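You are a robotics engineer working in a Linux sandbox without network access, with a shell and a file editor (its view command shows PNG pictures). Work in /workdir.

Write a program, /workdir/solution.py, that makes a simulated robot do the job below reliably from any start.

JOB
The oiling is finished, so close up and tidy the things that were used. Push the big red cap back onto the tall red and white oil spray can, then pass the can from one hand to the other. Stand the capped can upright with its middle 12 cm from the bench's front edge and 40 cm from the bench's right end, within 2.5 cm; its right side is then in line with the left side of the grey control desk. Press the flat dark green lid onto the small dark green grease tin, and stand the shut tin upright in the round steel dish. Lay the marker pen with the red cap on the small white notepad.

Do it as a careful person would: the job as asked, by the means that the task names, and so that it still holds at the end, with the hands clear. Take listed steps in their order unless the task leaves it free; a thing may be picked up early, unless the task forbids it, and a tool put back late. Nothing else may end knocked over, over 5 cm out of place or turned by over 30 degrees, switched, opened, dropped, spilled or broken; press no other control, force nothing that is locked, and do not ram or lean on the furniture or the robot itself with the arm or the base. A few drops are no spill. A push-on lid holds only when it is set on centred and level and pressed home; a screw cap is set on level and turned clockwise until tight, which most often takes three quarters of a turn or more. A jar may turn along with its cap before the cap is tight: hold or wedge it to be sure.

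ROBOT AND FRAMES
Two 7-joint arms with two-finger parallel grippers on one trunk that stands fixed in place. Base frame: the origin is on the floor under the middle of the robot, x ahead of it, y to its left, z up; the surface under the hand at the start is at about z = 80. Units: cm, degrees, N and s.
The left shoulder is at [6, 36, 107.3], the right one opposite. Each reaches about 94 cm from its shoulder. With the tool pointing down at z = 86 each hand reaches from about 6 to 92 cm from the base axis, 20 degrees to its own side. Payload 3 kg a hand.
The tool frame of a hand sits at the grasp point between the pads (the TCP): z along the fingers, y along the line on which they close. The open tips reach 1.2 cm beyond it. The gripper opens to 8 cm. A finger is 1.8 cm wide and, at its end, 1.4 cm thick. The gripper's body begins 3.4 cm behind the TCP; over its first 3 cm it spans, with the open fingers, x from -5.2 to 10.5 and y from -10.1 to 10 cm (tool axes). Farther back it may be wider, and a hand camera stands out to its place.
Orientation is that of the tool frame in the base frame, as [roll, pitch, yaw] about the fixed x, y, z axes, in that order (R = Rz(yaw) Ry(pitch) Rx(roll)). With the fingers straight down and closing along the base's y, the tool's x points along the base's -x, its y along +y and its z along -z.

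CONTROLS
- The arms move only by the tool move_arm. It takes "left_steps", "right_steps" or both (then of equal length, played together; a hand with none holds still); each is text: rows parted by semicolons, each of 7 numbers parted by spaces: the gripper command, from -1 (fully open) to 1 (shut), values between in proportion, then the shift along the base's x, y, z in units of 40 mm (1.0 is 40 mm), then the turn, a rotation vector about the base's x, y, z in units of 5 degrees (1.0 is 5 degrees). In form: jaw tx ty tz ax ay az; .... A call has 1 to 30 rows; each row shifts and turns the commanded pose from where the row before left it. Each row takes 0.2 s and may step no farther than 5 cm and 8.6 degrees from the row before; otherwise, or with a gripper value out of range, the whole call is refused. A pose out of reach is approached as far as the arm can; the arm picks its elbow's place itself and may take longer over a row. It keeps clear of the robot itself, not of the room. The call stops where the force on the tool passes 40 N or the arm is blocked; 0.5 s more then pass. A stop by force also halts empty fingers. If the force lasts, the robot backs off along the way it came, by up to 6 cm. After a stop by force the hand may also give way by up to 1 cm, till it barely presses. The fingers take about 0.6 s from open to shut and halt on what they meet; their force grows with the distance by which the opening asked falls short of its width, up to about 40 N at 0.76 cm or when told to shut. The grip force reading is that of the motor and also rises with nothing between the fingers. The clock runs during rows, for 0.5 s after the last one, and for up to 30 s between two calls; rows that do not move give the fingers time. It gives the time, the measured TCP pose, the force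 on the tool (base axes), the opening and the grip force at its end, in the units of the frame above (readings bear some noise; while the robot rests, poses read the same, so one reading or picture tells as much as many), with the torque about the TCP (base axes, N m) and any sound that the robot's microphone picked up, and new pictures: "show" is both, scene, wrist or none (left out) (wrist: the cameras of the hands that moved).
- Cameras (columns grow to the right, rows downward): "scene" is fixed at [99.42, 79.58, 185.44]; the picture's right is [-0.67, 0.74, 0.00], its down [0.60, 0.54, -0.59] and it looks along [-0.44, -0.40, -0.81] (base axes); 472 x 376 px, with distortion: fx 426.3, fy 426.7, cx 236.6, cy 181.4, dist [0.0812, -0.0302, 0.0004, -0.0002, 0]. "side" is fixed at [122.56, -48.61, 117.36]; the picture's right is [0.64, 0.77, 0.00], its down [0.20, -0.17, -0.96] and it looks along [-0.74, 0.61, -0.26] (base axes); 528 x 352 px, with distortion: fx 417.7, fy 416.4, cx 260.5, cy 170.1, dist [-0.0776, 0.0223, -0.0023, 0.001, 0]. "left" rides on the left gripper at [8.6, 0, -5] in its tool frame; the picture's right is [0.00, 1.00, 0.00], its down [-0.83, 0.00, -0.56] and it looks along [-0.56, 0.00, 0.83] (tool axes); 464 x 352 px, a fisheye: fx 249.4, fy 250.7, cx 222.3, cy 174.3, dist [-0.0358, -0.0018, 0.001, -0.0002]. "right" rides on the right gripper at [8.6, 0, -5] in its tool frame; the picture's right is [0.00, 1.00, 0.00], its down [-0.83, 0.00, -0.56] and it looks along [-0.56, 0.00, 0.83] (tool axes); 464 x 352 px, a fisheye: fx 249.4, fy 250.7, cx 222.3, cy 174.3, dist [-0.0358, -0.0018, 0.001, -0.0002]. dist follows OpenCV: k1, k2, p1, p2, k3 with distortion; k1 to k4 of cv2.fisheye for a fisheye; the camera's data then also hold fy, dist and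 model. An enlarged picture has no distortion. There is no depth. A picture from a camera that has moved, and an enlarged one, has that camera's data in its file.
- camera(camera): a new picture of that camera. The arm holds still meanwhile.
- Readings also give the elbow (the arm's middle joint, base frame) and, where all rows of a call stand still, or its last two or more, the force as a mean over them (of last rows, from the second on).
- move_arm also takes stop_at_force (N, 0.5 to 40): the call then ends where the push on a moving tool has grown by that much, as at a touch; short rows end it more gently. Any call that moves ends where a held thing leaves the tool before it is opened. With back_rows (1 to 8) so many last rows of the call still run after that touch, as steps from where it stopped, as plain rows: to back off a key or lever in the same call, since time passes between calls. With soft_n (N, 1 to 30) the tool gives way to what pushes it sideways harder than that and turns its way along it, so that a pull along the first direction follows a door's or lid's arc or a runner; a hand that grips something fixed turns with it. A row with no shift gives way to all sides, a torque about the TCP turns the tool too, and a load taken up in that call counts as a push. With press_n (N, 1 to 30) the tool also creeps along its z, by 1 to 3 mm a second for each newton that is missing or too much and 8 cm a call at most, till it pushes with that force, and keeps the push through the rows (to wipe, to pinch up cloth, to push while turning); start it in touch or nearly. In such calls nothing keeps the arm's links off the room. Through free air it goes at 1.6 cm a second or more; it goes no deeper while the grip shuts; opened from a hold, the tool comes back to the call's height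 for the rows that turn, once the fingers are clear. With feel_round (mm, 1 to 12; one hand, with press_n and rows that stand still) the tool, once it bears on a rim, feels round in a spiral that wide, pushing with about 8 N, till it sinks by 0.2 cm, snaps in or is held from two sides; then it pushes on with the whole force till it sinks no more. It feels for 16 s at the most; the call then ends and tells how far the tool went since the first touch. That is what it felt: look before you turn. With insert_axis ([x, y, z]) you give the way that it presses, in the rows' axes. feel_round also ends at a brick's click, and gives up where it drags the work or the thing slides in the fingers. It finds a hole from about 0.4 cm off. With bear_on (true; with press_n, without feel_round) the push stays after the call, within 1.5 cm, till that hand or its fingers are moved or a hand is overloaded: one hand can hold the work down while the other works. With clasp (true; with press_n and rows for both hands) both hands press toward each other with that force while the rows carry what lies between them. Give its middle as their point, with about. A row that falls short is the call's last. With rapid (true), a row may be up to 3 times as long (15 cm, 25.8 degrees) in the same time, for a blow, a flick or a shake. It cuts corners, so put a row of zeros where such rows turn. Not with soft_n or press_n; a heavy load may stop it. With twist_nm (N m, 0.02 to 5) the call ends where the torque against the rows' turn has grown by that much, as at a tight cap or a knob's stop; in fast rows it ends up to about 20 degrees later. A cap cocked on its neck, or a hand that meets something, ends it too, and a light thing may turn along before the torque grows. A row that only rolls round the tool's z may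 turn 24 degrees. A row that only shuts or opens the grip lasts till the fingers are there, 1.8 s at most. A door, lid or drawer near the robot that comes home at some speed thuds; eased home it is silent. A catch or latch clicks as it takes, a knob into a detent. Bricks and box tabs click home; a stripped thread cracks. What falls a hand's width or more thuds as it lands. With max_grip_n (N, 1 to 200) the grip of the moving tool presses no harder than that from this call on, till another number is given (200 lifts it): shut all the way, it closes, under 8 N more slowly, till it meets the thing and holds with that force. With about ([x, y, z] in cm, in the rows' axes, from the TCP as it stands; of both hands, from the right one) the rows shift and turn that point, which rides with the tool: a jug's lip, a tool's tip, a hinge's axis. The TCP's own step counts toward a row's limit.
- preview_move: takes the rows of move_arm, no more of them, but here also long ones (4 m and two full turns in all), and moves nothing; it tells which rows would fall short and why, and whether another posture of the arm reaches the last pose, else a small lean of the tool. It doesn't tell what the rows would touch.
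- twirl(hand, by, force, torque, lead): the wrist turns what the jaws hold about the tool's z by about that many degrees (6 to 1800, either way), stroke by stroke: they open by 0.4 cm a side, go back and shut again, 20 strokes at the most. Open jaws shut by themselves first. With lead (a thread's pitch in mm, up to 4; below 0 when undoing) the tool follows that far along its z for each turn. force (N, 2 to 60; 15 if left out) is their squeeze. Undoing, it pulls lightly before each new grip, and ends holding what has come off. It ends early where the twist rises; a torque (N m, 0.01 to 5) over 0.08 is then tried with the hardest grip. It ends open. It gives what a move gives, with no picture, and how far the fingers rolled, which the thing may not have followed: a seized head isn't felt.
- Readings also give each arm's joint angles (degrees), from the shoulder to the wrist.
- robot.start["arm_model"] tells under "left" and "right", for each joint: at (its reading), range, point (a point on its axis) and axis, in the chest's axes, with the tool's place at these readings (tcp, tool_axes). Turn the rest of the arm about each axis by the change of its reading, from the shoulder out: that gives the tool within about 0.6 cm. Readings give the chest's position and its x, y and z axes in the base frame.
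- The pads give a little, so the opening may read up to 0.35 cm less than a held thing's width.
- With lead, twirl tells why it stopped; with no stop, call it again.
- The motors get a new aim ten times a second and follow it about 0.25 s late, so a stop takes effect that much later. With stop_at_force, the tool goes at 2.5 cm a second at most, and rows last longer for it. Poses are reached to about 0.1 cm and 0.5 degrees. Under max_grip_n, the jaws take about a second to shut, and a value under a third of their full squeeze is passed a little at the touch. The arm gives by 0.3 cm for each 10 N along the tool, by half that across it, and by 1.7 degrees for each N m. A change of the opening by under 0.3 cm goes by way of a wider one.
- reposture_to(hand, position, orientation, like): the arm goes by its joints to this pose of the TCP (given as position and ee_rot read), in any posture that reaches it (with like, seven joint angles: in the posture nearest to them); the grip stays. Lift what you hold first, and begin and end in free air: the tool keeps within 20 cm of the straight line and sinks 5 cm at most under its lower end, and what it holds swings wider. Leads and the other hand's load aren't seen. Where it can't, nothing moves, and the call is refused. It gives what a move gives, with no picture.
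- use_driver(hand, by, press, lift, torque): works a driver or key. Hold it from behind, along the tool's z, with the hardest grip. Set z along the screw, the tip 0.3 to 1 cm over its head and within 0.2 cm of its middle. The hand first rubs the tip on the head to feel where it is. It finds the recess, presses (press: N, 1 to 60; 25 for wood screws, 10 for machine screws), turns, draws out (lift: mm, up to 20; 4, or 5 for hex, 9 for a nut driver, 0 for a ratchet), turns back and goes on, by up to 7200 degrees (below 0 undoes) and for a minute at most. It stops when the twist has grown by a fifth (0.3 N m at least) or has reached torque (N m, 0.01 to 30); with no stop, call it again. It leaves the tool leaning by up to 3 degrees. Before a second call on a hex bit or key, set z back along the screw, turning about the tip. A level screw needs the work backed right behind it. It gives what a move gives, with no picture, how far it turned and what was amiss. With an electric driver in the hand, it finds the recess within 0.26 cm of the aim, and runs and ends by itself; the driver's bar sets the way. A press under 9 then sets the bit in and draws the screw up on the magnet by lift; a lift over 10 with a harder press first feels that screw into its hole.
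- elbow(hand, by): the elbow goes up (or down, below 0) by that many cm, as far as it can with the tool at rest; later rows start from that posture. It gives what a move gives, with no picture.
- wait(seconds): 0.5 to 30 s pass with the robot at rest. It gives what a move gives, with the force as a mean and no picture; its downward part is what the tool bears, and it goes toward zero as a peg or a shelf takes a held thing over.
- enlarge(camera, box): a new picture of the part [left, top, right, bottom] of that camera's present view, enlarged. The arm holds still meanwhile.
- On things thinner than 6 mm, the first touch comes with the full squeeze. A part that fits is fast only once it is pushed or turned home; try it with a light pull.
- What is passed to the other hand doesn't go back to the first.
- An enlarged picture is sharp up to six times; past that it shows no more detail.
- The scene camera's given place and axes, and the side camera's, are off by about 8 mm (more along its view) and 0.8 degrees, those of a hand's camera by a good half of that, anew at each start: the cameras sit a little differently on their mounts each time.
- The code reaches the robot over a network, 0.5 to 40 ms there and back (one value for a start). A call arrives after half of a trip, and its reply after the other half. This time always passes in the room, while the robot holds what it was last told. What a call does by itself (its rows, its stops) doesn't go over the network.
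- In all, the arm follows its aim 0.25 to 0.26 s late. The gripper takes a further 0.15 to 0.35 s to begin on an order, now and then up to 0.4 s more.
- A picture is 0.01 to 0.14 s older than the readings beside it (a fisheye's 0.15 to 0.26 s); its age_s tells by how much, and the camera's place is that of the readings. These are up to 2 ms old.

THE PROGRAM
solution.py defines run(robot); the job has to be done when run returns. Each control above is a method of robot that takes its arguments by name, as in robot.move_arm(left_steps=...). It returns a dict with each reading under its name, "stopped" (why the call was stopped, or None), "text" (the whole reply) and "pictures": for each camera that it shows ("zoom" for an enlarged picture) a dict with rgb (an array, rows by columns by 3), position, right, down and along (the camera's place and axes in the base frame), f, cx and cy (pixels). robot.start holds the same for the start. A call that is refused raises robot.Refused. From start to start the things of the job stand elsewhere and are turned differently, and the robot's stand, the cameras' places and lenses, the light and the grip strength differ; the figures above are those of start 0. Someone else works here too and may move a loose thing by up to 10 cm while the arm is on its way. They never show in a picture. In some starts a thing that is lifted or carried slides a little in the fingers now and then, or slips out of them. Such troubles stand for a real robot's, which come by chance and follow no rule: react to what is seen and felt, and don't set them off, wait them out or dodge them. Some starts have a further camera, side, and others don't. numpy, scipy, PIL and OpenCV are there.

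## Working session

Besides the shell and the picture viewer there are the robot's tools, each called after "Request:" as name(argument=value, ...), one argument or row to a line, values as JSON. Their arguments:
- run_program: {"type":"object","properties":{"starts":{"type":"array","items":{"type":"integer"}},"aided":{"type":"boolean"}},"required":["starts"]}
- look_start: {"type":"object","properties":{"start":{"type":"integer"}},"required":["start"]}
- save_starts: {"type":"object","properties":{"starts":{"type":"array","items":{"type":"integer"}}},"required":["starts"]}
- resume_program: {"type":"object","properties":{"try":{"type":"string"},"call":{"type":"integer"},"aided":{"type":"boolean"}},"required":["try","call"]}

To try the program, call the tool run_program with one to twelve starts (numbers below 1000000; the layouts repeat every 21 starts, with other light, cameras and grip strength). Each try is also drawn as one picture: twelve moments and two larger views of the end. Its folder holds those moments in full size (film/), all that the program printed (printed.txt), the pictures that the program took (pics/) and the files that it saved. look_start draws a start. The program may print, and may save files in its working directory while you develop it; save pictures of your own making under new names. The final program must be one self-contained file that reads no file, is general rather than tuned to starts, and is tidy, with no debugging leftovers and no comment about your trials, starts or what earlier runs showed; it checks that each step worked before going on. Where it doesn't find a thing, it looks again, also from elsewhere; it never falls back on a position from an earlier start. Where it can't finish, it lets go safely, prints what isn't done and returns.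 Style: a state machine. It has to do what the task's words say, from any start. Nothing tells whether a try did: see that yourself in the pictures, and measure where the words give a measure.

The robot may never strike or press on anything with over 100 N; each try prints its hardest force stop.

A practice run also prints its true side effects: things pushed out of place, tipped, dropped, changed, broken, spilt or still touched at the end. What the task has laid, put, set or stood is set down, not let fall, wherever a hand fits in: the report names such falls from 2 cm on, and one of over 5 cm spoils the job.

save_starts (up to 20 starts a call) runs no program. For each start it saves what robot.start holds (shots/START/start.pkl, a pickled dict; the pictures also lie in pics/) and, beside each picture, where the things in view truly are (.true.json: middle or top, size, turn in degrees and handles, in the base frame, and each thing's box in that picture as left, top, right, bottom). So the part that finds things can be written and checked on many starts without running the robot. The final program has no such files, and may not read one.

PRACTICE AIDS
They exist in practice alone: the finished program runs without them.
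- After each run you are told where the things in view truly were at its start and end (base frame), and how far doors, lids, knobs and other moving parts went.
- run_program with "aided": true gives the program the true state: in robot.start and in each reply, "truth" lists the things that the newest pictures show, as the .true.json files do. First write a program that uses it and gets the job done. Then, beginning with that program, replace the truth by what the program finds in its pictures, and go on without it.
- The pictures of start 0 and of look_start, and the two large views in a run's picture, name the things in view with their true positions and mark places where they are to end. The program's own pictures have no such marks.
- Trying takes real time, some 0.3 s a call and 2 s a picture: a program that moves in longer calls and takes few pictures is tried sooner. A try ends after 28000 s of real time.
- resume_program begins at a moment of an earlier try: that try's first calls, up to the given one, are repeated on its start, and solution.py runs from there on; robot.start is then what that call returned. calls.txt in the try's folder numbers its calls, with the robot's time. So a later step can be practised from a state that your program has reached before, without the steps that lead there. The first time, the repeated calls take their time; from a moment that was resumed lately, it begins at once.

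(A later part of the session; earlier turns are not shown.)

```bash
cd /workdir && ls -la . src dev && wc -l src/*.py && cat src/a_head.py src/b_world.py
```

```text
.:
total 76
drwxr-xr-x  8 agent agent  4096 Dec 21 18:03 .
drwxr-xr-x 22 root  root   4096 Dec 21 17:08 ..
-rwxr-xr-x  1 agent agent   118 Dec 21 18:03 build.sh
drwxr-xr-x  2 agent agent  4096 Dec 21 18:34 dev
drwxr-xr-x  2 agent agent  4096 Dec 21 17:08 pics
drwxr-xr-x 31 agent agent  4096 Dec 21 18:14 runs
drwxr-xr-x 42 agent agent  4096 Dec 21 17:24 shots
-rw-r--r--  1 agent agent 37831 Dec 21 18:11 solution.py
drwxr-xr-x  2 agent agent  4096 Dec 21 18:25 src
drwxr-xr-x  3 agent agent  4096 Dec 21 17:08 start0

dev:
total 6368
drwxr-xr-x 2 agent agent    4096 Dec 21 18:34 .
drwxr-xr-x 8 agent agent    4096 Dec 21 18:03 ..
-rw-r--r-- 1 agent agent   93786 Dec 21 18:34 R.pkl
-rw-r--r-- 1 agent agent 2020917 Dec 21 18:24 a.png
-rw-r--r-- 1 agent agent 4313195 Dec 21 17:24 b.png
-rw-r--r-- 1 agent agent    3698 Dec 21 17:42 ba.py
-rw-r--r-- 1 agent agent    3677 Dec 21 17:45 base.py
-rw-r--r-- 1 agent agent    2057 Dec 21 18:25 cstat.py
-rw-r--r-- 1 agent agent     629 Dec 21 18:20 dl.py
-rw-r--r-- 1 agent agent    3003 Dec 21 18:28 evalfind.py
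-rw-r--r-- 1 agent agent    2525 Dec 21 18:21 fingfit.py
-rw-r--r-- 1 agent agent    4361 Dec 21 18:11 hook_aided.py
-rw-r--r-- 1 agent agent    1370 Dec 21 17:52 kin.py
-rw-r--r-- 1 agent agent    5354 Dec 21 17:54 layouts.pkl
-rw-r--r-- 1 agent agent    1712 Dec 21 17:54 layouts.py
-rw-r--r-- 1 agent agent     240 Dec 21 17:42 lg.py
-rw-r--r-- 1 agent agent     309 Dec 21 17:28 m2.py
-rw-r--r-- 1 agent agent     857 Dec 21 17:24 mont.py
-rw-r--r-- 1 agent agent    1717 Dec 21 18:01 offl.py
-rw-r--r-- 1 agent agent     848 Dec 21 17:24 tab.py
-rwxr-xr-x 1 agent agent     175 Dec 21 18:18 tr.sh
-rw-r--r-- 1 agent agent     693 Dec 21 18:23 vl.py

src:
total 72
drwxr-xr-x 2 agent agent  4096 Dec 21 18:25 .
drwxr-xr-x 8 agent agent  4096 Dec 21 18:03 ..
-rw-r--r-- 1 agent agent  1598 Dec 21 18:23 a_head.py
-rw-r--r-- 1 agent agent  3986 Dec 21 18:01 b_world.py
-rw-r--r-- 1 agent agent  9795 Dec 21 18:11 c_arm.py
-rw-r--r-- 1 agent agent  5718 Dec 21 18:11 d_plan.py
-rw-r--r-- 1 agent agent  6340 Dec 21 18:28 e_view.py
-rw-r--r-- 1 agent agent  9870 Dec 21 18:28 f_find.py
-rw-r--r-- 1 agent agent 12373 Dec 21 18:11 g_job.py
   51 src/a_head.py
  116 src/b_world.py
  197 src/c_arm.py
  120 src/d_plan.py
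  131 src/e_view.py
  185 src/f_find.py
  300 src/g_job.py
 1100 total
"""Caps the oil can, passes it on and stands it; shuts the grease tin and
stands it in the dish; lays the marker pen on the notepad.

Lengths are in cm, angles in degrees, forces in N.  A pose of a hand is
[x, y, z, yaw, pitch]: at yaw 0 and pitch 0 the fingers point down and close
along the base's y; pitch turns the hand about the closing line, which thus
always stays level.
"""
import math
from dataclasses import dataclass, replace

import cv2
import numpy as np
from scipy.optimize import least_squares
from scipy.spatial.transform import Rotation

BENCH = 80.0                    # height of the bench top
CAN_PLACE = (12.0, 40.0)        # from the bench's front edge and right end
WORK_DEPTH = 28.0               # the equipment begins this far from the front edge
WORK_LENGTH = 105.0
UP = np.array([0.0, 0.0, 1.0])
CAMERA_PLACE = np.array([8.6, 0.0, -5.03])      # in the tool frame
CAMERA_LOOK = np.array([-0.562, 0.0, 0.827])


class Setback(Exception):
    """A step did not work; the job goes on from a new look at the bench."""


def heading(yaw):
    """The level unit vector of that yaw."""
    return np.array([math.cos(math.radians(yaw)), math.sin(math.radians(yaw)), 0.0])


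def wrapped(angle, period=360.0):
    return (angle + period / 2) % period - period / 2


def unit(v):
    return v / (np.linalg.norm(v, axis=-1, keepdims=True) + 1e-12)


def tool_axes(poses):
    turn = Rotation.from_euler("yz", np.asarray(poses)[..., [4, 3]], degrees=True)
    return turn.as_matrix() @ np.diag([-1.0, 1.0, -1.0])


def raised(pose, by):
    return pose + [0.0, 0.0, by, 0.0, 0.0]


# --------------------------------------------------------------- the things

@dataclass(frozen=True)
class Solid:
    """An upright prism whose plan is a rectangle with a rounded border."""
    x: float
    y: float
    yaw: float
    half_length: float
    half_width: float
    border: float
    top: float

    def distance(self, points):
        c, s, _ = heading(self.yaw)
        dx, dy = points[..., 0] - self.x, points[..., 1] - self.y
        u = np.abs(c * dx + s * dy) - self.half_length
        v = np.abs(c * dy - s * dx) - self.half_width
        aside = outside(u, v) - self.border
        return outside(aside, points[..., 2] - self.top)


def outside(a, b):
    """Signed distance from the quadrant a < 0, b < 0."""
    return np.hypot(np.maximum(a, 0), np.maximum(b, 0)) + np.minimum(np.maximum(a, b), 0)


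@dataclass(frozen=True)
class Kind:
    radius: float
    length: float               # along its axis
    grip: float = 0.0           # height of the TCP over the bench when it is picked up


KINDS = {
    "can": Kind(3.3, 16.2), "capped can": Kind(3.3, 17.6, 16.0), "cap": Kind(3.3, 4.55, 3.0),
    "tin": Kind(2.25, 5.0, 3.4), "shut tin": Kind(2.35, 5.25, 3.2), "lid": Kind(2.35, 0.9, 1.38),
    "pen": Kind(0.9, 13.5, 1.5), "dish": Kind(7.5, 4.2), "pad": Kind(3.8, 12.7),
}
PAD_THICKNESS = 0.8
DISH_FLOOR = 1.4


@dataclass(frozen=True)
class Thing:
    """Where a thing is: its middle, what it rests on, and how it is turned."""
    kind: str
    x: float
    y: float
    yaw: float = 0.0
    lying: bool = False
    floor: float = BENCH

    @property
    def size(self):
        return KINDS[self.kind]

    @property
    def xy(self):
        return np.array([self.x, self.y])

    @property
    def height(self):
        if self.kind == "pad":
            return PAD_THICKNESS
        return 2 * self.size.radius if self.lying else self.size.length

    def at(self, xy, **changes):
        return replace(self, x=float(xy[0]), y=float(xy[1]), **changes)

    def gap(self, xy):
        return float(np.linalg.norm(self.xy - np.asarray(xy)[:2]))

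    def solid(self):
        top, radius = self.floor + self.height, self.size.radius
        if self.lying:
            return Solid(self.x, self.y, self.yaw, self.size.length / 2, radius, 0.0, top)
        return Solid(self.x, self.y, 0.0, 0.0, 0.0, radius, top)

    def footprint(self):
        """Points round its foot, level with the bench."""
        solid = self.solid()
        along, across = heading(solid.yaw), heading(solid.yaw + 90)
        turn = np.linspace(0, 2 * np.pi, 24, endpoint=False)[:, None]
        c, s = np.cos(turn), np.sin(turn)
        u = np.clip(1.42 * c, -1, 1) * solid.half_length + c * solid.border
        v = np.clip(1.42 * s, -1, 1) * solid.half_width + s * solid.border
        return np.array([self.x, self.y, BENCH]) + u * along + v * across


@dataclass(frozen=True)
class Bench:
    """The front right corner of the bench, and the way that leads inward from its front edge."""
    x: float
    y: float
    yaw: float

    def to_base(self, depth, length):
        return (np.array([self.x, self.y]) + np.multiply.outer(depth, heading(self.yaw)[:2])
                + np.multiply.outer(length, heading(self.yaw + 90)[:2]))

    def to_bench(self, xy):
        offset = np.asarray(xy)[..., :2] - [self.x, self.y]
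        return offset @ heading(self.yaw)[:2], offset @ heading(self.yaw + 90)[:2]

    def block(self, depths, lengths, height):
        x, y = self.to_base(np.mean(depths), np.mean(lengths))
        return Solid(x, y, self.yaw, np.ptp(depths) / 2, np.ptp(lengths) / 2, 0.0, BENCH + height)

    def equipment(self):
        """Bounds of the trays, terminals, cables and machines behind the work area."""
        return [self.block((29.5, 80), (-5, 45), 3.3), self.block((31, 80), (45, 160), 5.2),
                self.block((33, 80), (66, 86), 8.5), self.block((37, 80), (34, 160), 8.0),
                self.block((42, 80), (-5, 160), 34.0)]
```

```bash
cd /workdir && cat src/c_arm.py src/d_plan.py
```

```text
# ----------------------------------------------------------------- the arms

def box_points(xs, ys, zs, step=2.2):
    """Points on the faces of a box, as balls [x, y, z, radius] of no size."""
    ticks = [np.linspace(a, b, math.ceil((b - a) / step) + 1) for a, b in (xs, ys, zs)]
    grid = np.stack(np.meshgrid(*ticks), -1).reshape(-1, 3)
    on_face = ((grid == grid.min(0)) | (grid == grid.max(0))).any(1)
    return np.pad(grid[on_face], ((0, 0), (0, 1)))


HAND_BALLS = np.vstack([
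    box_points((-3.2, 3.2), (-10.1, 10.1), (-9.0, -3.4), 2.9),
    box_points((-5.2, -4.2), (-4.0, 4.0), (-9.0, -3.6), 2.9),
    box_points((5.0, 10.5), (-2.5, 2.5), (-8.0, -3.6), 2.9),
    [[0, 0, -back, 5.0] for back in (12, 16, 20, 23)],
    [[-4.6, side, -13, 2.6] for side in (-4.6, 4.6)],
])


def finger_balls(opening):
    return np.array([[0, side * (opening / 2 + out), z, radius] for side in (-1, 1)
                     for out, z, radius in ((0.7, 0.5, 0.8), (1.0, -1.0, 1.0), (1.5, -2.6, 1.2))])


class Linkage:
    """The kinematics of an arm, for many postures at once."""

    def __init__(self, start, side):
        model, chest = start["arm_model"][side], np.array(start["chest position"])
        frame = np.array(start["chest axes"])
        self.angles = np.radians(model["at"])
        self.limits = np.radians(model["range"])
        self.points = np.array(model["point"]) @ frame + chest
        self.axes = unit(np.array(model["axis"]) @ frame)
        self.tcp = np.array(model["tcp"]) @ frame + chest
        self.tool = (np.array(model["tool_axes"]) @ frame).T

    def forward(self, joints):
        turn, shift = np.tile(np.eye(3), (len(joints), 1, 1)), np.zeros((len(joints), 3))
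        points, axes = [], []
        for point, axis, angle in zip(self.points, self.axes, (joints - self.angles).T):
            points.append(turn @ point + shift)
            axes.append(turn @ axis)
            turn = turn @ Rotation.from_rotvec(angle[:, None] * axis).as_matrix()
            shift = points[-1] - turn @ point
        return turn @ self.tcp + shift, turn @ self.tool, np.stack(points, 1), np.stack(axes, 1)

    def follow(self, joints, poses, rounds):
        """Joint angles that come nearer to the poses, and by how many cm they still miss."""
        wanted = tool_axes(poses)
        for left in range(rounds, -1, -1):
            tcp, tool, points, axes = self.forward(joints)
            twist = Rotation.from_matrix(wanted @ tool.transpose(0, 2, 1)).as_rotvec()
            error = np.hstack([(poses[:, :3] - tcp) / 30, twist])
            if not left:
                return joints, 30 * np.linalg.norm(error, axis=1)
            effect = np.concatenate([np.cross(axes, tcp[:, None] - points) / 30, axes], 2)
            damped = effect.transpose(0, 2, 1) @ effect + 1e-3 * np.eye(6)
            step = (effect @ np.linalg.solve(damped, error[..., None]))[..., 0]
            step /= np.maximum(1, np.abs(step).max(1, keepdims=True) / 0.6)
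            joints = np.clip(joints + step, *self.limits.T)

    def slack(self, joints):
        """Degrees left to the nearest joint stop, or to a stretched elbow."""
        to_stop = np.minimum(joints - self.limits[:, 0], self.limits[:, 1] - joints).min(1)
        return np.minimum(np.degrees(to_stop), np.degrees(joints[:, 3]) - 36)

    def forearm_balls(self, joints):
        _, _, points, axes = self.forward(joints)
        elbow, wrist, hinge = points[:, 3], points[:, 5], axes[:, 5]
        back = unit(elbow - wrist)
        centres = [wrist, wrist + 7 * hinge, wrist - 2.5 * hinge, wrist + 7 * hinge + 8 * back,
                   wrist + 4 * hinge + 16 * back, wrist + 24 * back]
        return np.stack(centres, 1), np.array([5.8, 5.8, 5.3, 4.5, 5.0, 6.0])


class Arm:
    """One arm: where it is, what it would clear, and how it moves."""

    def __init__(self, robot, side):
        self.robot, self.side = robot, side
        self.outward = 1.0 if side == "left" else -1.0
        self.linkage = Linkage(robot.start, side)
        self.yaws = -self.outward * np.arange(-90.0, 226.0, 15.0)
        self.home = np.array([42.0, self.outward * 46, BENCH + 30, 0.0, 0.0])
        self.camera_shift = np.zeros(3)
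        self.opening = 8.0
        self.load = None
        self.pose = np.zeros(5)
        self.read(robot.start)
        self.aim = self.position, self.axes

    def read(self, reply):
        self.position = np.array(reply[self.side + "_position"], float)
        self.axes = Rotation.from_euler("xyz", reply[self.side + "_ee_rot"], degrees=True).as_matrix()
        self.joints = np.radians(reply[self.side + "_joint angles"])
        self.width = reply[self.side + "_gripper_width"]
        self.force = np.array(reply.get(self.side + "_mean force", reply[self.side + "_wrist_force"]))
        self.torque = np.array(reply[self.side + "_wrist_torque"])
        yaw = math.degrees(math.atan2(-self.axes[0, 1], self.axes[1, 1]))
        pitch = math.degrees(math.atan2(self.axes[2, 0], -self.axes[2, 2]))
        self.pose = np.r_[self.position, self.pose[3] + wrapped(yaw - self.pose[3]), pitch]
        return reply

    def survey(self, poses, solids, opening=8.0, load=None):
        """For poses of any shape: the room round the arm, and its joints' slack."""
        flat = poses.reshape(-1, 5)
        joints = np.tile(self.joints, (len(flat), 1))
        for part in (0.2, 0.4, 0.6, 0.8):
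            joints, _ = self.linkage.follow(joints, self.pose + part * (flat - self.pose), 1)
        joints, miss = self.linkage.follow(joints, flat, 5)
        slack = np.where(miss < 0.3, self.linkage.slack(joints), -20 - miss)

        balls = np.vstack([HAND_BALLS, finger_balls(opening)])
        centres = flat[:, None, :3] + balls[:, :3] @ tool_axes(flat).transpose(0, 2, 1)
        forearm, forearm_radii = self.linkage.forearm_balls(joints)
        centres, radii = np.hstack([forearm, centres]), np.r_[forearm_radii, balls[:, 3]]
        body = len(forearm_radii) + len(HAND_BALLS)
        room = (centres[:, :body, 2] - radii[:body]).min(1) - BENCH
        if load is not None:
            centres = np.hstack([centres, flat[:, None, :3] + load])
            radii = np.r_[radii, np.zeros(len(load))]
        for solid in solids:
            room = np.minimum(room, (solid.distance(centres) - radii).min(1))
        return room.reshape(poses.shape[:-1]), slack.reshape(poses.shape[:-1])

    def play(self, steps, **options):
        """Plays rows [shift in cm, turn in degrees] from the last aim; returns the last reply."""
        jaw = 1 - self.opening / 4
        rows = [" ".join(f"{v:.5f}" for v in (jaw, *step[:3] / 4, *step[3:] / 5)) for step in steps]
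        for first in range(0, len(rows), 30):
            text = "; ".join(rows[first:first + 30])
            reply = self.read(self.robot.move_arm(**{self.side + "_steps": text}, **options))
            if reply["stopped"]:
                break
        position, axes = self.aim
        for step in steps:
            position, axes = position + step[:3], Rotation.from_rotvec(step[3:], degrees=True).as_matrix() @ axes
        self.aim = (self.position, self.axes) if reply["stopped"] or "press_n" in options else (position, axes)
        if self.load and self.width < self.load.width - 1.0:
            lost, self.load = self.load, None
            raise Setback(f"the {lost.name} slipped out of the {self.side} hand")
        return reply

    def rest(self, rows, **options):
        return self.play(np.zeros((rows, 6)), **options)

    def steps(self, poses, pace):
        """Rows that lead straight from pose to pose, with a halt at each corner."""
        steps, before, axes = [], np.r_[self.aim[0], self.pose[3:]], self.aim[1]
        for pose in poses:
            change = pose - before
            count = math.ceil(max(np.linalg.norm(change[:3]) / pace, np.linalg.norm(change[3:]) / 7.0, 1))
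            for after in tool_axes(np.linspace(before, pose, count + 1)[1:]):
                steps.append(np.r_[change[:3] / count, Rotation.from_matrix(after @ axes.T).as_rotvec(degrees=True)])
                axes = after
            steps.append(np.zeros(6))
            before = pose
        return np.array(steps[:-1])

    def error(self, pose):
        turn = Rotation.from_matrix(tool_axes(pose) @ self.axes.T).as_rotvec(degrees=True)
        return np.r_[pose[:3] - self.position, turn]

    def move(self, *poses, pace=4.0):
        """Goes through the poses in free air."""
        for _ in range(3):
            steps = self.steps(poses, min(pace, 2.5) if self.load else pace)
            self.pose[3] = poses[-1][3]
            stopped = self.play(steps)["stopped"]
            if stopped:
                raise Setback(f"the {self.side} arm was stopped: {stopped}")
            error, poses = self.error(poses[-1]), poses[-1:]
            if np.linalg.norm(error[:3]) < 0.4 and np.linalg.norm(error[3:]) < 1.5:
                return
            self.aim = self.position, self.axes
        if np.linalg.norm(error[:3]) > 3:
            raise Setback(f"the {self.side} arm fell short of its aim")

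    def settle(self, pose, within):
        """Takes out the little by which the arm stays off its aim."""
        for _ in range(4):
            error = self.error(pose)
            if np.linalg.norm(error[:3]) < within and np.linalg.norm(error[3:]) < 0.7:
                break
            self.play([0.7 * error])

    def feel(self, shift, force, pace=0.5):
        """Shifts slowly; tells whether it met something on the way."""
        count = math.ceil(np.linalg.norm(shift) / pace)
        return bool(self.play(np.tile(np.r_[shift / count, 0, 0, 0], (count, 1)), stop_at_force=force)["stopped"])

    def set_opening(self, opening):
        self.opening = opening
        self.rest(1)


# ----------------------------------------------------------------- planning

GOOD_RATING = 0.6
LEAST_RATING = -0.8
SIDE_GRIP = 7.8                 # how far over its foot the can is taken from the side
PITCHES = np.array([0.0, 8, -8, 16, -16, 26, -26])


@dataclass
class Load:
    """What a hand holds: the thing as it was picked up, and where the TCP was then."""
    name: str
    thing: Thing
    pose: np.ndarray
    width: float

    def hull(self):
        """Points round its underside, from the TCP, however the hand is turned."""
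        solid = self.thing.solid()
        reach = math.hypot(solid.half_length, solid.half_width) + solid.border
        ring = [part * reach * heading(yaw) for yaw in range(0, 360, 30) for part in (0.5, 1)]
        return np.array(ring) + (self.thing.floor - self.pose[2]) * UP


@dataclass
class Transfer:
    rating: float
    arm: Arm
    pick: np.ndarray
    place: np.ndarray


def opening_for(thing):
    return min(8.0, 2 * thing.size.radius + 2.2)


def rate(room, slack):
    """About the room in cm, less for joints near their stops; more than 1 cm counts for little."""
    rating = np.minimum(room, 1) + 0.25 * np.clip(room - 1, 0, 2) - 0.05 * np.clip(14 - slack, 0, None)
    return np.where(slack > 3, rating, -99.0)


def rate_grips(arm, point, yaws, pitches, solids, opening):
    """Poses [pitch, yaw] at the point, rated by the room there and on the way down."""
    poses = np.array([[[*point, yaw, pitch] for yaw in yaws] for pitch in pitches])
    room, slack = arm.survey(np.stack([poses, raised(poses, 5.0)]), solids, opening)
    twist = np.abs(poses[..., 3] + 25 * arm.outward)
    return poses, rate(room.min(0), slack.min(0)) - 0.001 * twist


def plan_transfer(arms, thing, target, solids, place_solids=None, steepest=16):
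    """The best hand and poses to take a thing and put it down as target, tilted as before."""
    pitches = PITCHES[np.abs(PITCHES) <= steepest]
    opening, grip, best = opening_for(thing), thing.size.grip, None
    for arm in arms:
        pick_yaws, place_yaws, askew = arm.yaws, arm.yaws, 0.0
        if thing.lying:
            pick_yaws = wrapped(thing.yaw, 180) + np.array([-180.0, 0.0, 180.0])
            place_yaws = wrapped(target.yaw, 180) + np.arange(-270.0, 271.0, 15.0)
            askew = 0.008 * np.abs(wrapped(place_yaws - target.yaw, 180))
        picks, pick_rating = rate_grips(arm, [*thing.xy, thing.floor + grip], pick_yaws, pitches, solids, opening)
        places, place_rating = rate_grips(arm, [*target.xy, target.floor + grip], place_yaws, pitches,
                                          solids if place_solids is None else place_solids, opening - 1)
        place_rating = place_rating - askew
        first, second = pick_rating.max(1), place_rating.max(1)
        rating = 0.8 * np.minimum(first, second) + 0.2 * np.maximum(first, second) - 0.025 * np.abs(pitches)
        k = int(rating.argmax())
        if best is None or rating[k] > best.rating:
            best = Transfer(rating[k], arm, picks[k, pick_rating[k].argmax()], places[k, place_rating[k].argmax()])
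    return best


def plan_place(arm, target, solids):
    """The best pose in which the arm puts down what it holds as target."""
    load = arm.load
    yaws, askew = arm.yaws, 0.0
    if target.lying:
        yaws = wrapped(target.yaw, 180) + np.arange(-270.0, 271.0, 15.0)
        askew = 0.008 * np.abs(wrapped(yaws - target.yaw, 180))
    point = [*target.xy, load.pose[2] + target.floor - load.thing.floor]
    poses, rating = rate_grips(arm, point, yaws, load.pose[4:], solids, opening_for(load.thing) - 1)
    rating = rating[0] - askew - 0.001 * np.abs(yaws - arm.pose[3])
    if rating.max() < LEAST_RATING:
        raise Setback(f"the {arm.side} hand does not get to the place for the {load.name}")
    return poses[0, rating.argmax()]


def plan_side_grip(arm, xy, solids):
    """The rating and pose of the best grip from the side on a can that stands at xy."""
    yaws = np.arange(-130.0, -49.0, 10.0)
    poses = np.array([[[*(xy + back * heading(yaw)[:2]), BENCH + SIDE_GRIP, yaw, 90.0] for yaw in yaws]
                      for back in (0.5, 7.0)])
    room, slack = arm.survey(poses, solids)
    rating = rate(room.min(0), slack.min(0)) - 0.004 * np.abs(yaws + 90)
    return rating.max(), poses[0, rating.argmax()]


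def plan_look(arm, point, distance, solids, pitches=(26, 18, 10, 0, -10)):
    """A pose whose camera looks at the point from that far, as steeply as it can; None if there is none."""
    poses = np.array([[0, 0, 0, yaw, pitch] for yaw in range(-60, 61, 15) for pitch in pitches], float)
    poses[:, :3] = point - tool_axes(poses) @ (CAMERA_PLACE + distance * CAMERA_LOOK)
    room, slack = arm.survey(poses, solids)
    rating = np.where((room > 4) & (slack > 6), poses[:, 4] - 0.2 * np.abs(poses[:, 3]), -np.inf)
    return poses[rating.argmax()] if np.isfinite(rating.max()) else None


def plan_route(arm, goal, solids):
    """Up, across and down to the goal, at a height that clears everything."""
    start = arm.pose
    near = np.linalg.norm(goal[:2] - start[:2]) < 3 and np.abs(goal[3:] - start[3:]).max() < 10
    lowest = max(start[2], goal[2], 0 if arm.load or near else BENCH + 21)
    heights = lowest + np.arange(0.0, 27.0, 2.0)
    legs = np.tile(np.linspace(start, goal, 24), (len(heights), 1, 1))
    legs[..., 2] = heights[:, None]
    room, _ = arm.survey(legs, solids, max(arm.opening, arm.width), arm.load.hull() if arm.load else None)
    wanted = np.minimum(3.0, np.linspace(room[0, 0], room[0, -1], 24).clip(0.5) + np.hanning(24) * 6)
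    k = int(np.argmax(np.minimum((room - wanted).min(1), 0) - 0.01 * heights))
    return legs[k, 0], legs[k, -1], goal
```

```bash
cd /workdir && cat src/e_view.py src/f_find.py
```

```text
# ----------------------------------------------------------------- pictures

WIDE_BOX = [100, 10, 345, 235]
FINGER_BOX = [90, 200, 355, 351]
CLOSE_BOX = [130, 140, 320, 330]


def ramp(value, low, high):
    return np.clip((value - low) / (high - low), 0, 1)


def climb(score, start, steps, rounds=5):
    """Searches round the start on ever finer grids; returns the best point and its score."""
    best = np.array(start, float)
    grid = np.stack(np.meshgrid(*[np.arange(-2, 3)] * len(best)), -1).reshape(-1, len(best)) * steps
    for _ in range(rounds):
        scores = score(best + grid)
        best, grid = best + grid[scores.argmax()], grid / 2
    return best, float(scores.max())


def sample(image, pixels, border=cv2.BORDER_REPLICATE):
    """The image's values at pixels of any shape."""
    flat = pixels.reshape(-1, 2).astype(np.float32)
    rows = np.pad(flat, ((0, -len(flat) % 1024), (0, 0))).reshape(-1, 1024, 2)
    values = cv2.remap(image, rows, None, cv2.INTER_LINEAR, borderMode=border).reshape(-1, *image.shape[2:])
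    return values[:len(flat)].reshape(pixels.shape[:-1] + image.shape[2:])


def blurred(image, sigma):
    return cv2.GaussianBlur(image, (0, 0), sigma)


def slopes(image):
    return cv2.Sobel(image, -1, 1, 0) / 8, cv2.Sobel(image, -1, 0, 1) / 8


class View:
    """An enlarged picture of a hand's camera."""

    def __init__(self, picture, arm):
        self.arm, self.tcp, self.tool = arm, arm.position, arm.axes
        self.given_place = np.array(picture["position"], float)
        self.axes = np.column_stack([picture["right"], picture["down"], picture["along"]])
        self.f, self.centre = picture["f"], np.array([picture["cx"], picture["cy"]])
        self.rgb = picture["rgb"].astype(np.float32)
        self.shade = np.log(self.rgb + 30)
        self.open = np.ones(self.rgb.shape[:2], np.float32)
        self.colours, self.edges = {}, {}

    @property
    def eye(self):
        return self.given_place + self.tool @ self.arm.camera_shift

    def project(self, points):
        seen = (points - self.eye) @ self.axes
        return seen[..., :2] / np.maximum(seen[..., 2:], 0.1) * self.f + self.centre

    def trace(self, points, tangents):
        """Pixels of points on lines, the lines' normals there, and the tangents' lengths in pixels."""
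        pixels = self.project(points)
        along = (self.project(points + 0.01 * tangents) - pixels) * 100
        return pixels, unit(along[..., ::-1] * [1, -1]), np.linalg.norm(along, axis=-1)

    def hide(self, points):
        """Leaves the part of the picture that the points span out of all searches."""
        hull = cv2.convexHull(np.clip(self.project(points), -2000, 2000).astype(np.int32))
        cv2.fillConvexPoly(self.open, hull, 0.0)

    def shows(self, pixels):
        return sample(self.open, pixels, cv2.BORDER_CONSTANT)

    def step(self, points, tangents, image):
        """How much the image rises across the lines, to their left as the picture shows them."""
        pixels, normals, _ = self.trace(points, tangents)
        return sample(image, pixels + normals) - sample(image, pixels - normals), pixels

    def edge(self, pixels, normals, sigma):
        """Squared contrast across the normals and along them, at that blur."""
        if sigma not in self.edges:
            dx, dy = slopes(blurred(self.shade, 0.9))
            self.edges[sigma] = blurred(np.dstack([(dx * dx).mean(2), (dx * dy).mean(2), (dy * dy).mean(2)]), sigma)
        xx, xy, yy = np.moveaxis(sample(self.edges[sigma], pixels), -1, 0)
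        nx, ny = normals[..., 0], normals[..., 1]
        across = np.maximum(xx * nx * nx + 2 * xy * nx * ny + yy * ny * ny, 0)
        return across, xx + yy - across

    def read_colours(self, bench):
        """Maps how red, green and so on each pixel is, with the bench top as the grey."""
        depth, length = np.meshgrid(np.arange(1.0, WORK_DEPTH - 2), np.arange(1.0, WORK_LENGTH))
        pixels = self.project(np.dstack([bench.to_base(depth, length), np.full(depth.shape, BENCH)]))
        pixels = pixels[self.shows(pixels) > 0.99]
        grey = np.percentile(sample(self.rgb, pixels) if len(pixels) > 30 else self.rgb.reshape(-1, 3), 60, axis=0)
        r, g, b = np.moveaxis(blurred(self.rgb, 1.0) / grey, -1, 0)
        light = (r + g + b) / 3
        red, green, yellow = ((r - g) / (light + 0.1), (g - (r + b) / 2) / (light + 0.1),
                              (np.minimum(r, g) - b) / (light + 0.1))
        grey = ramp(np.abs(red), 0.25, 0.12) * ramp(np.abs(yellow), 0.14, 0.08)
        greenish = ramp(green, 0.45, 0.3) * ramp(red, 0.1, 0.03)
        self.colours = {
            "red": ramp(red, 0.12, 0.35) * ramp(yellow, 0.3, 0.15),
            "green": greenish * ramp(green, 0.02, 0.055) * ramp(light, 0.95, 0.8),
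            "dark": greenish * ramp(green, -0.02, 0.03) * ramp(light, 0.7, 0.5),
            "cream": ramp(yellow, 0.05, 0.12) * ramp(yellow, 0.6, 0.45) * ramp(light, 0.5, 0.7),
            "white": grey * ramp(light, 1.0, 1.12),
            "pale": grey * ramp(light, 0.35, 0.55),
        }


def find_camera_shift(view, opening):
    """By how much the camera sits off its given place, from where it sees the dark finger pads."""
    gap = opening / 2
    corners = np.array([[0.88, gap, 1.34], [0.88, gap + 0.9, 1.34], [0.88, gap + 0.9, -0.58],
                        [0.88, gap + 0.82, -0.58], [-0.88, gap + 0.82, -0.58], [-0.88, gap, -0.58], [-0.88, gap, 0.2]])
    lines = [(np.linspace(corners[k], corners[k + 1], 10)[2:-2], corners[k + 1] - corners[k]) for k in (0, 1, 3, 4, 5)]
    points = np.vstack([line * [1, side, 1] for line, _ in lines for side in (1, -1)])
    tangents = np.repeat([way * [side, 1, side] for _, way in lines for side in (1, -1)], 6, axis=0)
    points = view.eye + (points - CAMERA_PLACE) @ view.tool.T
    grey = view.shade.mean(2)

    def score(shifts, image):
        rise, _ = view.step(points - (shifts @ view.tool.T)[:, None], tangents @ view.tool.T, image)
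        return rise.mean(1)

    coarse, fine = blurred(grey, 4.0), blurred(grey, 1.2)
    ticks = np.arange(-1.6, 1.61, 0.1)
    shifts = np.stack(np.meshgrid(ticks, ticks, ticks), -1).reshape(-1, 3)
    shift, contrast = climb(lambda shifts: score(shifts, fine), shifts[score(shifts, coarse).argmax()], 0.05)
    return shift, contrast


# ----------------------------------------------------- finding the things

@dataclass(frozen=True)
class Looks:
    """How a round thing looks; places are measured along its axis, from its foot."""
    rings: tuple                # place, radius, the way that end faces (0: seen from all sides)
    sides: tuple = ()           # from, to, radius
    side_colours: tuple = ()    # place, colour
    face_colours: tuple = ()    # place, radius, the way it faces, colour


CAN_SIDE = ((0.7, "red"), (1.0, "red"), (7.0, "pale"), (11.0, "pale"))
LOOKS = {
    "can": Looks(((0.1, 3.2, -1), (12.8, 3.25, 1), (14.8, 1.2, 1)), ((0.3, 13.0, 3.28),), CAN_SIDE,
                 ((14.0, 2.6, 1, "pale"),)),
    "capped can": Looks(((0.1, 3.2, -1), (17.3, 3.17, 1)), ((0.3, 17.0, 3.3),),
                        CAN_SIDE + ((14.0, "red"), (16.5, "red")), ((17.6, 2.6, 1, "red"),)),
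    "cap": Looks(((0.1, 3.25, -1), (4.35, 3.17, 1)), ((0.2, 4.0, 3.3),), ((0.8, "red"), (3.5, "red")),
                 ((4.55, 1.0, 1, "red"), (4.55, 2.7, 1, "red"))),
    "tin": Looks(((0.0, 2.25, -1), (5.0, 2.25, 1)), ((0.2, 5.0, 2.25),), ((0.8, "dark"), (4.2, "dark")),
                 ((5.0, 0.6, 1, "cream"), (4.8, 1.3, 1, "cream"))),
    "shut tin": Looks(((0.0, 2.25, -1), (5.2, 2.33, 1)), ((0.2, 4.3, 2.25),), ((0.8, "dark"), (4.0, "dark")),
                      ((5.25, 1.9, 1, "green"),)),
    "lid": Looks(((0.0, 2.35, -1), (0.85, 2.33, 1)), (), (), ((0.9, 1.9, 1, "green"),)),
    "pen": Looks(((0.0, 0.8, -1), (13.5, 0.8, 1)), ((0.0, 8.5, 0.8), (8.7, 13.3, 0.9)),
                 ((0.4, "red"), (2.0, "white"), (7.0, "white"), (9.5, "red"), (11.0, "red"), (12.5, "red"))),
    "dish": Looks(((3.6, 7.4, 0), (2.1, 6.05, 0))),
}


def round_frame(thing, spots, eye):
    """Foot, axis, and two ways across the axis (toward the eye and aside), for spots [x, y, yaw]."""
    foot = np.column_stack([spots[:, :2], np.full(len(spots), thing.floor)])
    axis = np.tile(UP, (len(spots), 1))
    if thing.lying:
        turn = np.radians(spots[:, 2])
        axis = np.column_stack([np.cos(turn), np.sin(turn), 0 * turn])
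        foot = foot + thing.size.radius * UP - thing.size.length / 2 * axis
    height = ((eye - foot) * axis).sum(1, keepdims=True)
    toward = eye - foot - height * axis
    reach = np.linalg.norm(toward, axis=1, keepdims=True) + 1e-9
    return (foot[:, None], axis[:, None], (toward / reach)[:, None], np.cross(axis, toward / reach)[:, None],
            height, reach)


def pad_points(thing, spots, u, v):
    turn = np.radians(spots[:, 2:3])
    c, s = np.cos(turn), np.sin(turn)
    u, v = u * thing.size.length / 2, v * thing.size.radius
    return np.dstack([spots[:, :1] + c * u - s * v, spots[:, 1:2] + s * u + c * v,
                      0 * c * u + thing.floor + PAD_THICKNESS])


def outline(thing, spots, eye):
    """Points on the edges that the eye would see of the thing at each spot, with tangents and weights."""
    if thing.kind == "pad":
        long, short = np.linspace(-0.9, 0.9, 12), np.linspace(-0.85, 0.85, 8)
        u, v = np.r_[long, long, np.repeat([-1, 1], 8)], np.r_[np.repeat([-1, 1], 12), short, short]
        points = pad_points(thing, spots, u, v)
        tangents = pad_points(thing, spots, u + (abs(v) == 1) / 6, v + (abs(u) == 1) / 4) - points
        return points, tangents, np.ones(points.shape[:2])
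    foot, axis, toward, aside, height, reach = round_frame(thing, spots, eye)
    looks, parts = LOOKS[thing.kind], []
    turn = np.linspace(0, 2 * np.pi, 28, endpoint=False)[:, None]
    out, round_ = np.cos(turn) * toward + np.sin(turn) * aside, np.cos(turn) * aside - np.sin(turn) * toward
    for place, radius, facing in looks.rings:
        face_seen, side_seen = facing * (height - place) > 0, np.cos(turn.T) * reach > radius
        weight = np.where(face_seen & side_seen, 0.3, face_seen | side_seen | (facing == 0))
        parts.append((foot + place * axis + radius * out, radius * turn[1] * round_, weight))
    for start, end, radius in looks.sides:
        cos = np.minimum(radius / reach, 1)[..., None]
        places = np.linspace(start, end, 15)[1::2, None]
        for way in (-1, 1):
            points = foot + places * axis + radius * (cos * toward + way * np.sqrt(1 - cos ** 2) * aside)
            parts.append((points, 0 * points + axis * (end - start) / 7, np.tile(reach > 1.2 * radius, 7)))
    return tuple(np.hstack(part) for part in zip(*parts))


def patches(thing, spots, eye):
    """Points on the thing at each spot, by colour, each weighted by how squarely the eye sees it."""
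    if thing.kind == "pad":
        u, v = np.mgrid[-0.9:0.91:0.3, -0.85:0.86:0.425].reshape(2, -1)
        return [("white", pad_points(thing, spots, u, v), np.ones((len(spots), len(u))))]
    foot, axis, toward, aside, _, _ = round_frame(thing, spots, eye)
    looks, found = LOOKS[thing.kind], []

    def outward(turns):
        return np.cos(turns)[:, None] * toward + np.sin(turns)[:, None] * aside

    for place, colour in looks.side_colours:
        normals = outward(np.radians([-40, -20, 0, 20, 40]))
        found.append((colour, foot + place * axis + 0.95 * thing.size.radius * normals, normals))
    for place, radius, facing, colour in looks.face_colours:
        found.append((colour, foot + place * axis + radius * outward(np.arange(8) * np.pi / 4), facing * axis))
    return [(colour, points, np.maximum((unit(eye - points) * normals).sum(-1), 0)) for colour, points, normals in found]


def colour_match(view, thing, spots):
    """For each spot, how well the worst and the average of the thing's colours agree with the picture."""
    sums, weights = {}, {}
    for colour, points, weight in patches(thing, spots, view.eye):
        pixels = view.project(points)
        weight = weight * view.shows(pixels)
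        sums[colour] = sums.get(colour, 0) + (sample(view.colours[colour], pixels) * weight).sum(1)
        weights[colour] = weights.get(colour, 0) + weight.sum(1)
    if not sums:
        return np.ones(len(spots))
    shares = np.array([(sums[colour] + 0.3) / (weights[colour] + 0.5) for colour in sums])
    return np.sqrt(shares.min(0) * shares.mean(0))


def edge_match(view, thing, spots, sigma):
    """For each spot: the share of the outline that lies on edges, their contrast, and the share in view."""
    points, tangents, weight = outline(thing, spots, view.eye)
    pixels, normals, length = view.trace(points, tangents)
    whole = (weight * length).sum(1) + 1e-6
    weight = weight * length * view.shows(pixels)
    seen = weight.sum(1) + 1e-6
    across, along = view.edge(pixels, normals, sigma)
    support = ((across - along) / (across + along + 1.2e-4) * weight).sum(1) / seen
    return support, (np.maximum(across - along, 0) ** 0.3 * weight).sum(1) / seen, seen / whole


def search_spots(view, thing, bench):
    """Spots all over the part of the work area that the view shows."""
    step = 0.8 if thing.lying else np.clip(7 * (view.eye[2] - thing.floor - thing.height) / view.f, 0.4, 0.8)
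    xy = bench.to_base(*np.mgrid[-2:WORK_DEPTH + 3:step, 0:WORK_LENGTH:step]).reshape(-1, 2)
    pixels = view.project(np.column_stack([xy, np.full(len(xy), thing.floor + thing.height / 2)]))
    xy = xy[((pixels > -20) & (pixels < np.add(view.open.shape[::-1], 20))).all(1)]
    yaws = np.arange(0, 180 if thing.kind == "pad" else 360, 12.0) if thing.lying else [0.0]
    return np.column_stack([np.repeat(xy, len(yaws), 0), np.tile(yaws, len(xy))])


def refine(view, thing, spot):
    """Fits the outline to the picture from the spot on; returns the thing, a quality and the share in view."""
    free = 3 if thing.lying else 2
    spot = spot[:free]
    for sigma, step, rounds in ((2.5, 0.3, 2), (0.8, 0.1, 3)):
        spot, _ = climb(lambda spots: edge_match(view, thing, spots, sigma)[1], spot,
                        np.array([step, step, 12 * step])[:free], rounds)
    support, _, seen = edge_match(view, thing, spot[None], 0.8)
    quality = max(support[0], 0) * colour_match(view, thing, spot[None])[0]
    return thing.at(spot, yaw=float(spot[2]) if thing.lying else 0.0), float(quality), float(seen[0])


def sightings(view, thing, bench):
    """The best few fits of such a thing in the view, as (thing, quality, share in view)."""
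    spots = search_spots(view, thing, bench)
    if not len(spots):
        return []
    colour = colour_match(view, thing, spots)
    keep = np.argsort(-colour)[:1000 if thing.lying else 5000]
    keep = keep[colour[keep] > 0.3]
    if not len(keep):
        return []
    spots = spots[keep]
    support, _, seen = edge_match(view, thing, spots, 2.5)
    score, found = colour[keep] * (support + 0.3) * ramp(seen, 0.25, 0.6), []
    floor = 0.6 * score.max()
    while len(found) < 3 and score.max() > max(floor, 0.2):
        spot = spots[score.argmax()]
        found.append(refine(view, thing, spot))
        score[np.linalg.norm(spots[:, :2] - spot[:2], axis=1) < 2] = 0
    return found


def find_bench(view):
    """The bench's front right corner, as the two edges where its top ends against darker things."""
    run = np.arange(1.0, 30.0, 0.7)
    grey = blurred(view.shade.mean(2), 1.5)

    def score(corners):
        turn = np.radians(corners[:, 2:])
        inward = np.dstack([np.cos(turn), np.sin(turn), 0 * turn])
        leftward = np.cross(UP, inward)
        corner = np.pad(corners[:, None, :2], ((0, 0), (0, 0), (0, 1)), constant_values=BENCH)
        rises = [np.tanh(view.step(corner + run[:, None] * way, sign * way, grey)[0] / 0.08).mean(1)
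                 for way, sign in ((leftward, 1), (inward, -1))]
        return np.minimum(*rises) + 0.3 * np.maximum(*rises)

    corners = np.mgrid[34:66:0.5, -64:-24:0.5, -8:9:2.0].reshape(3, -1).T
    corner, quality = climb(score, corners[score(corners).argmax()], [0.2, 0.2, 0.6])
    return Bench(*corner) if quality > 0.7 else None
```

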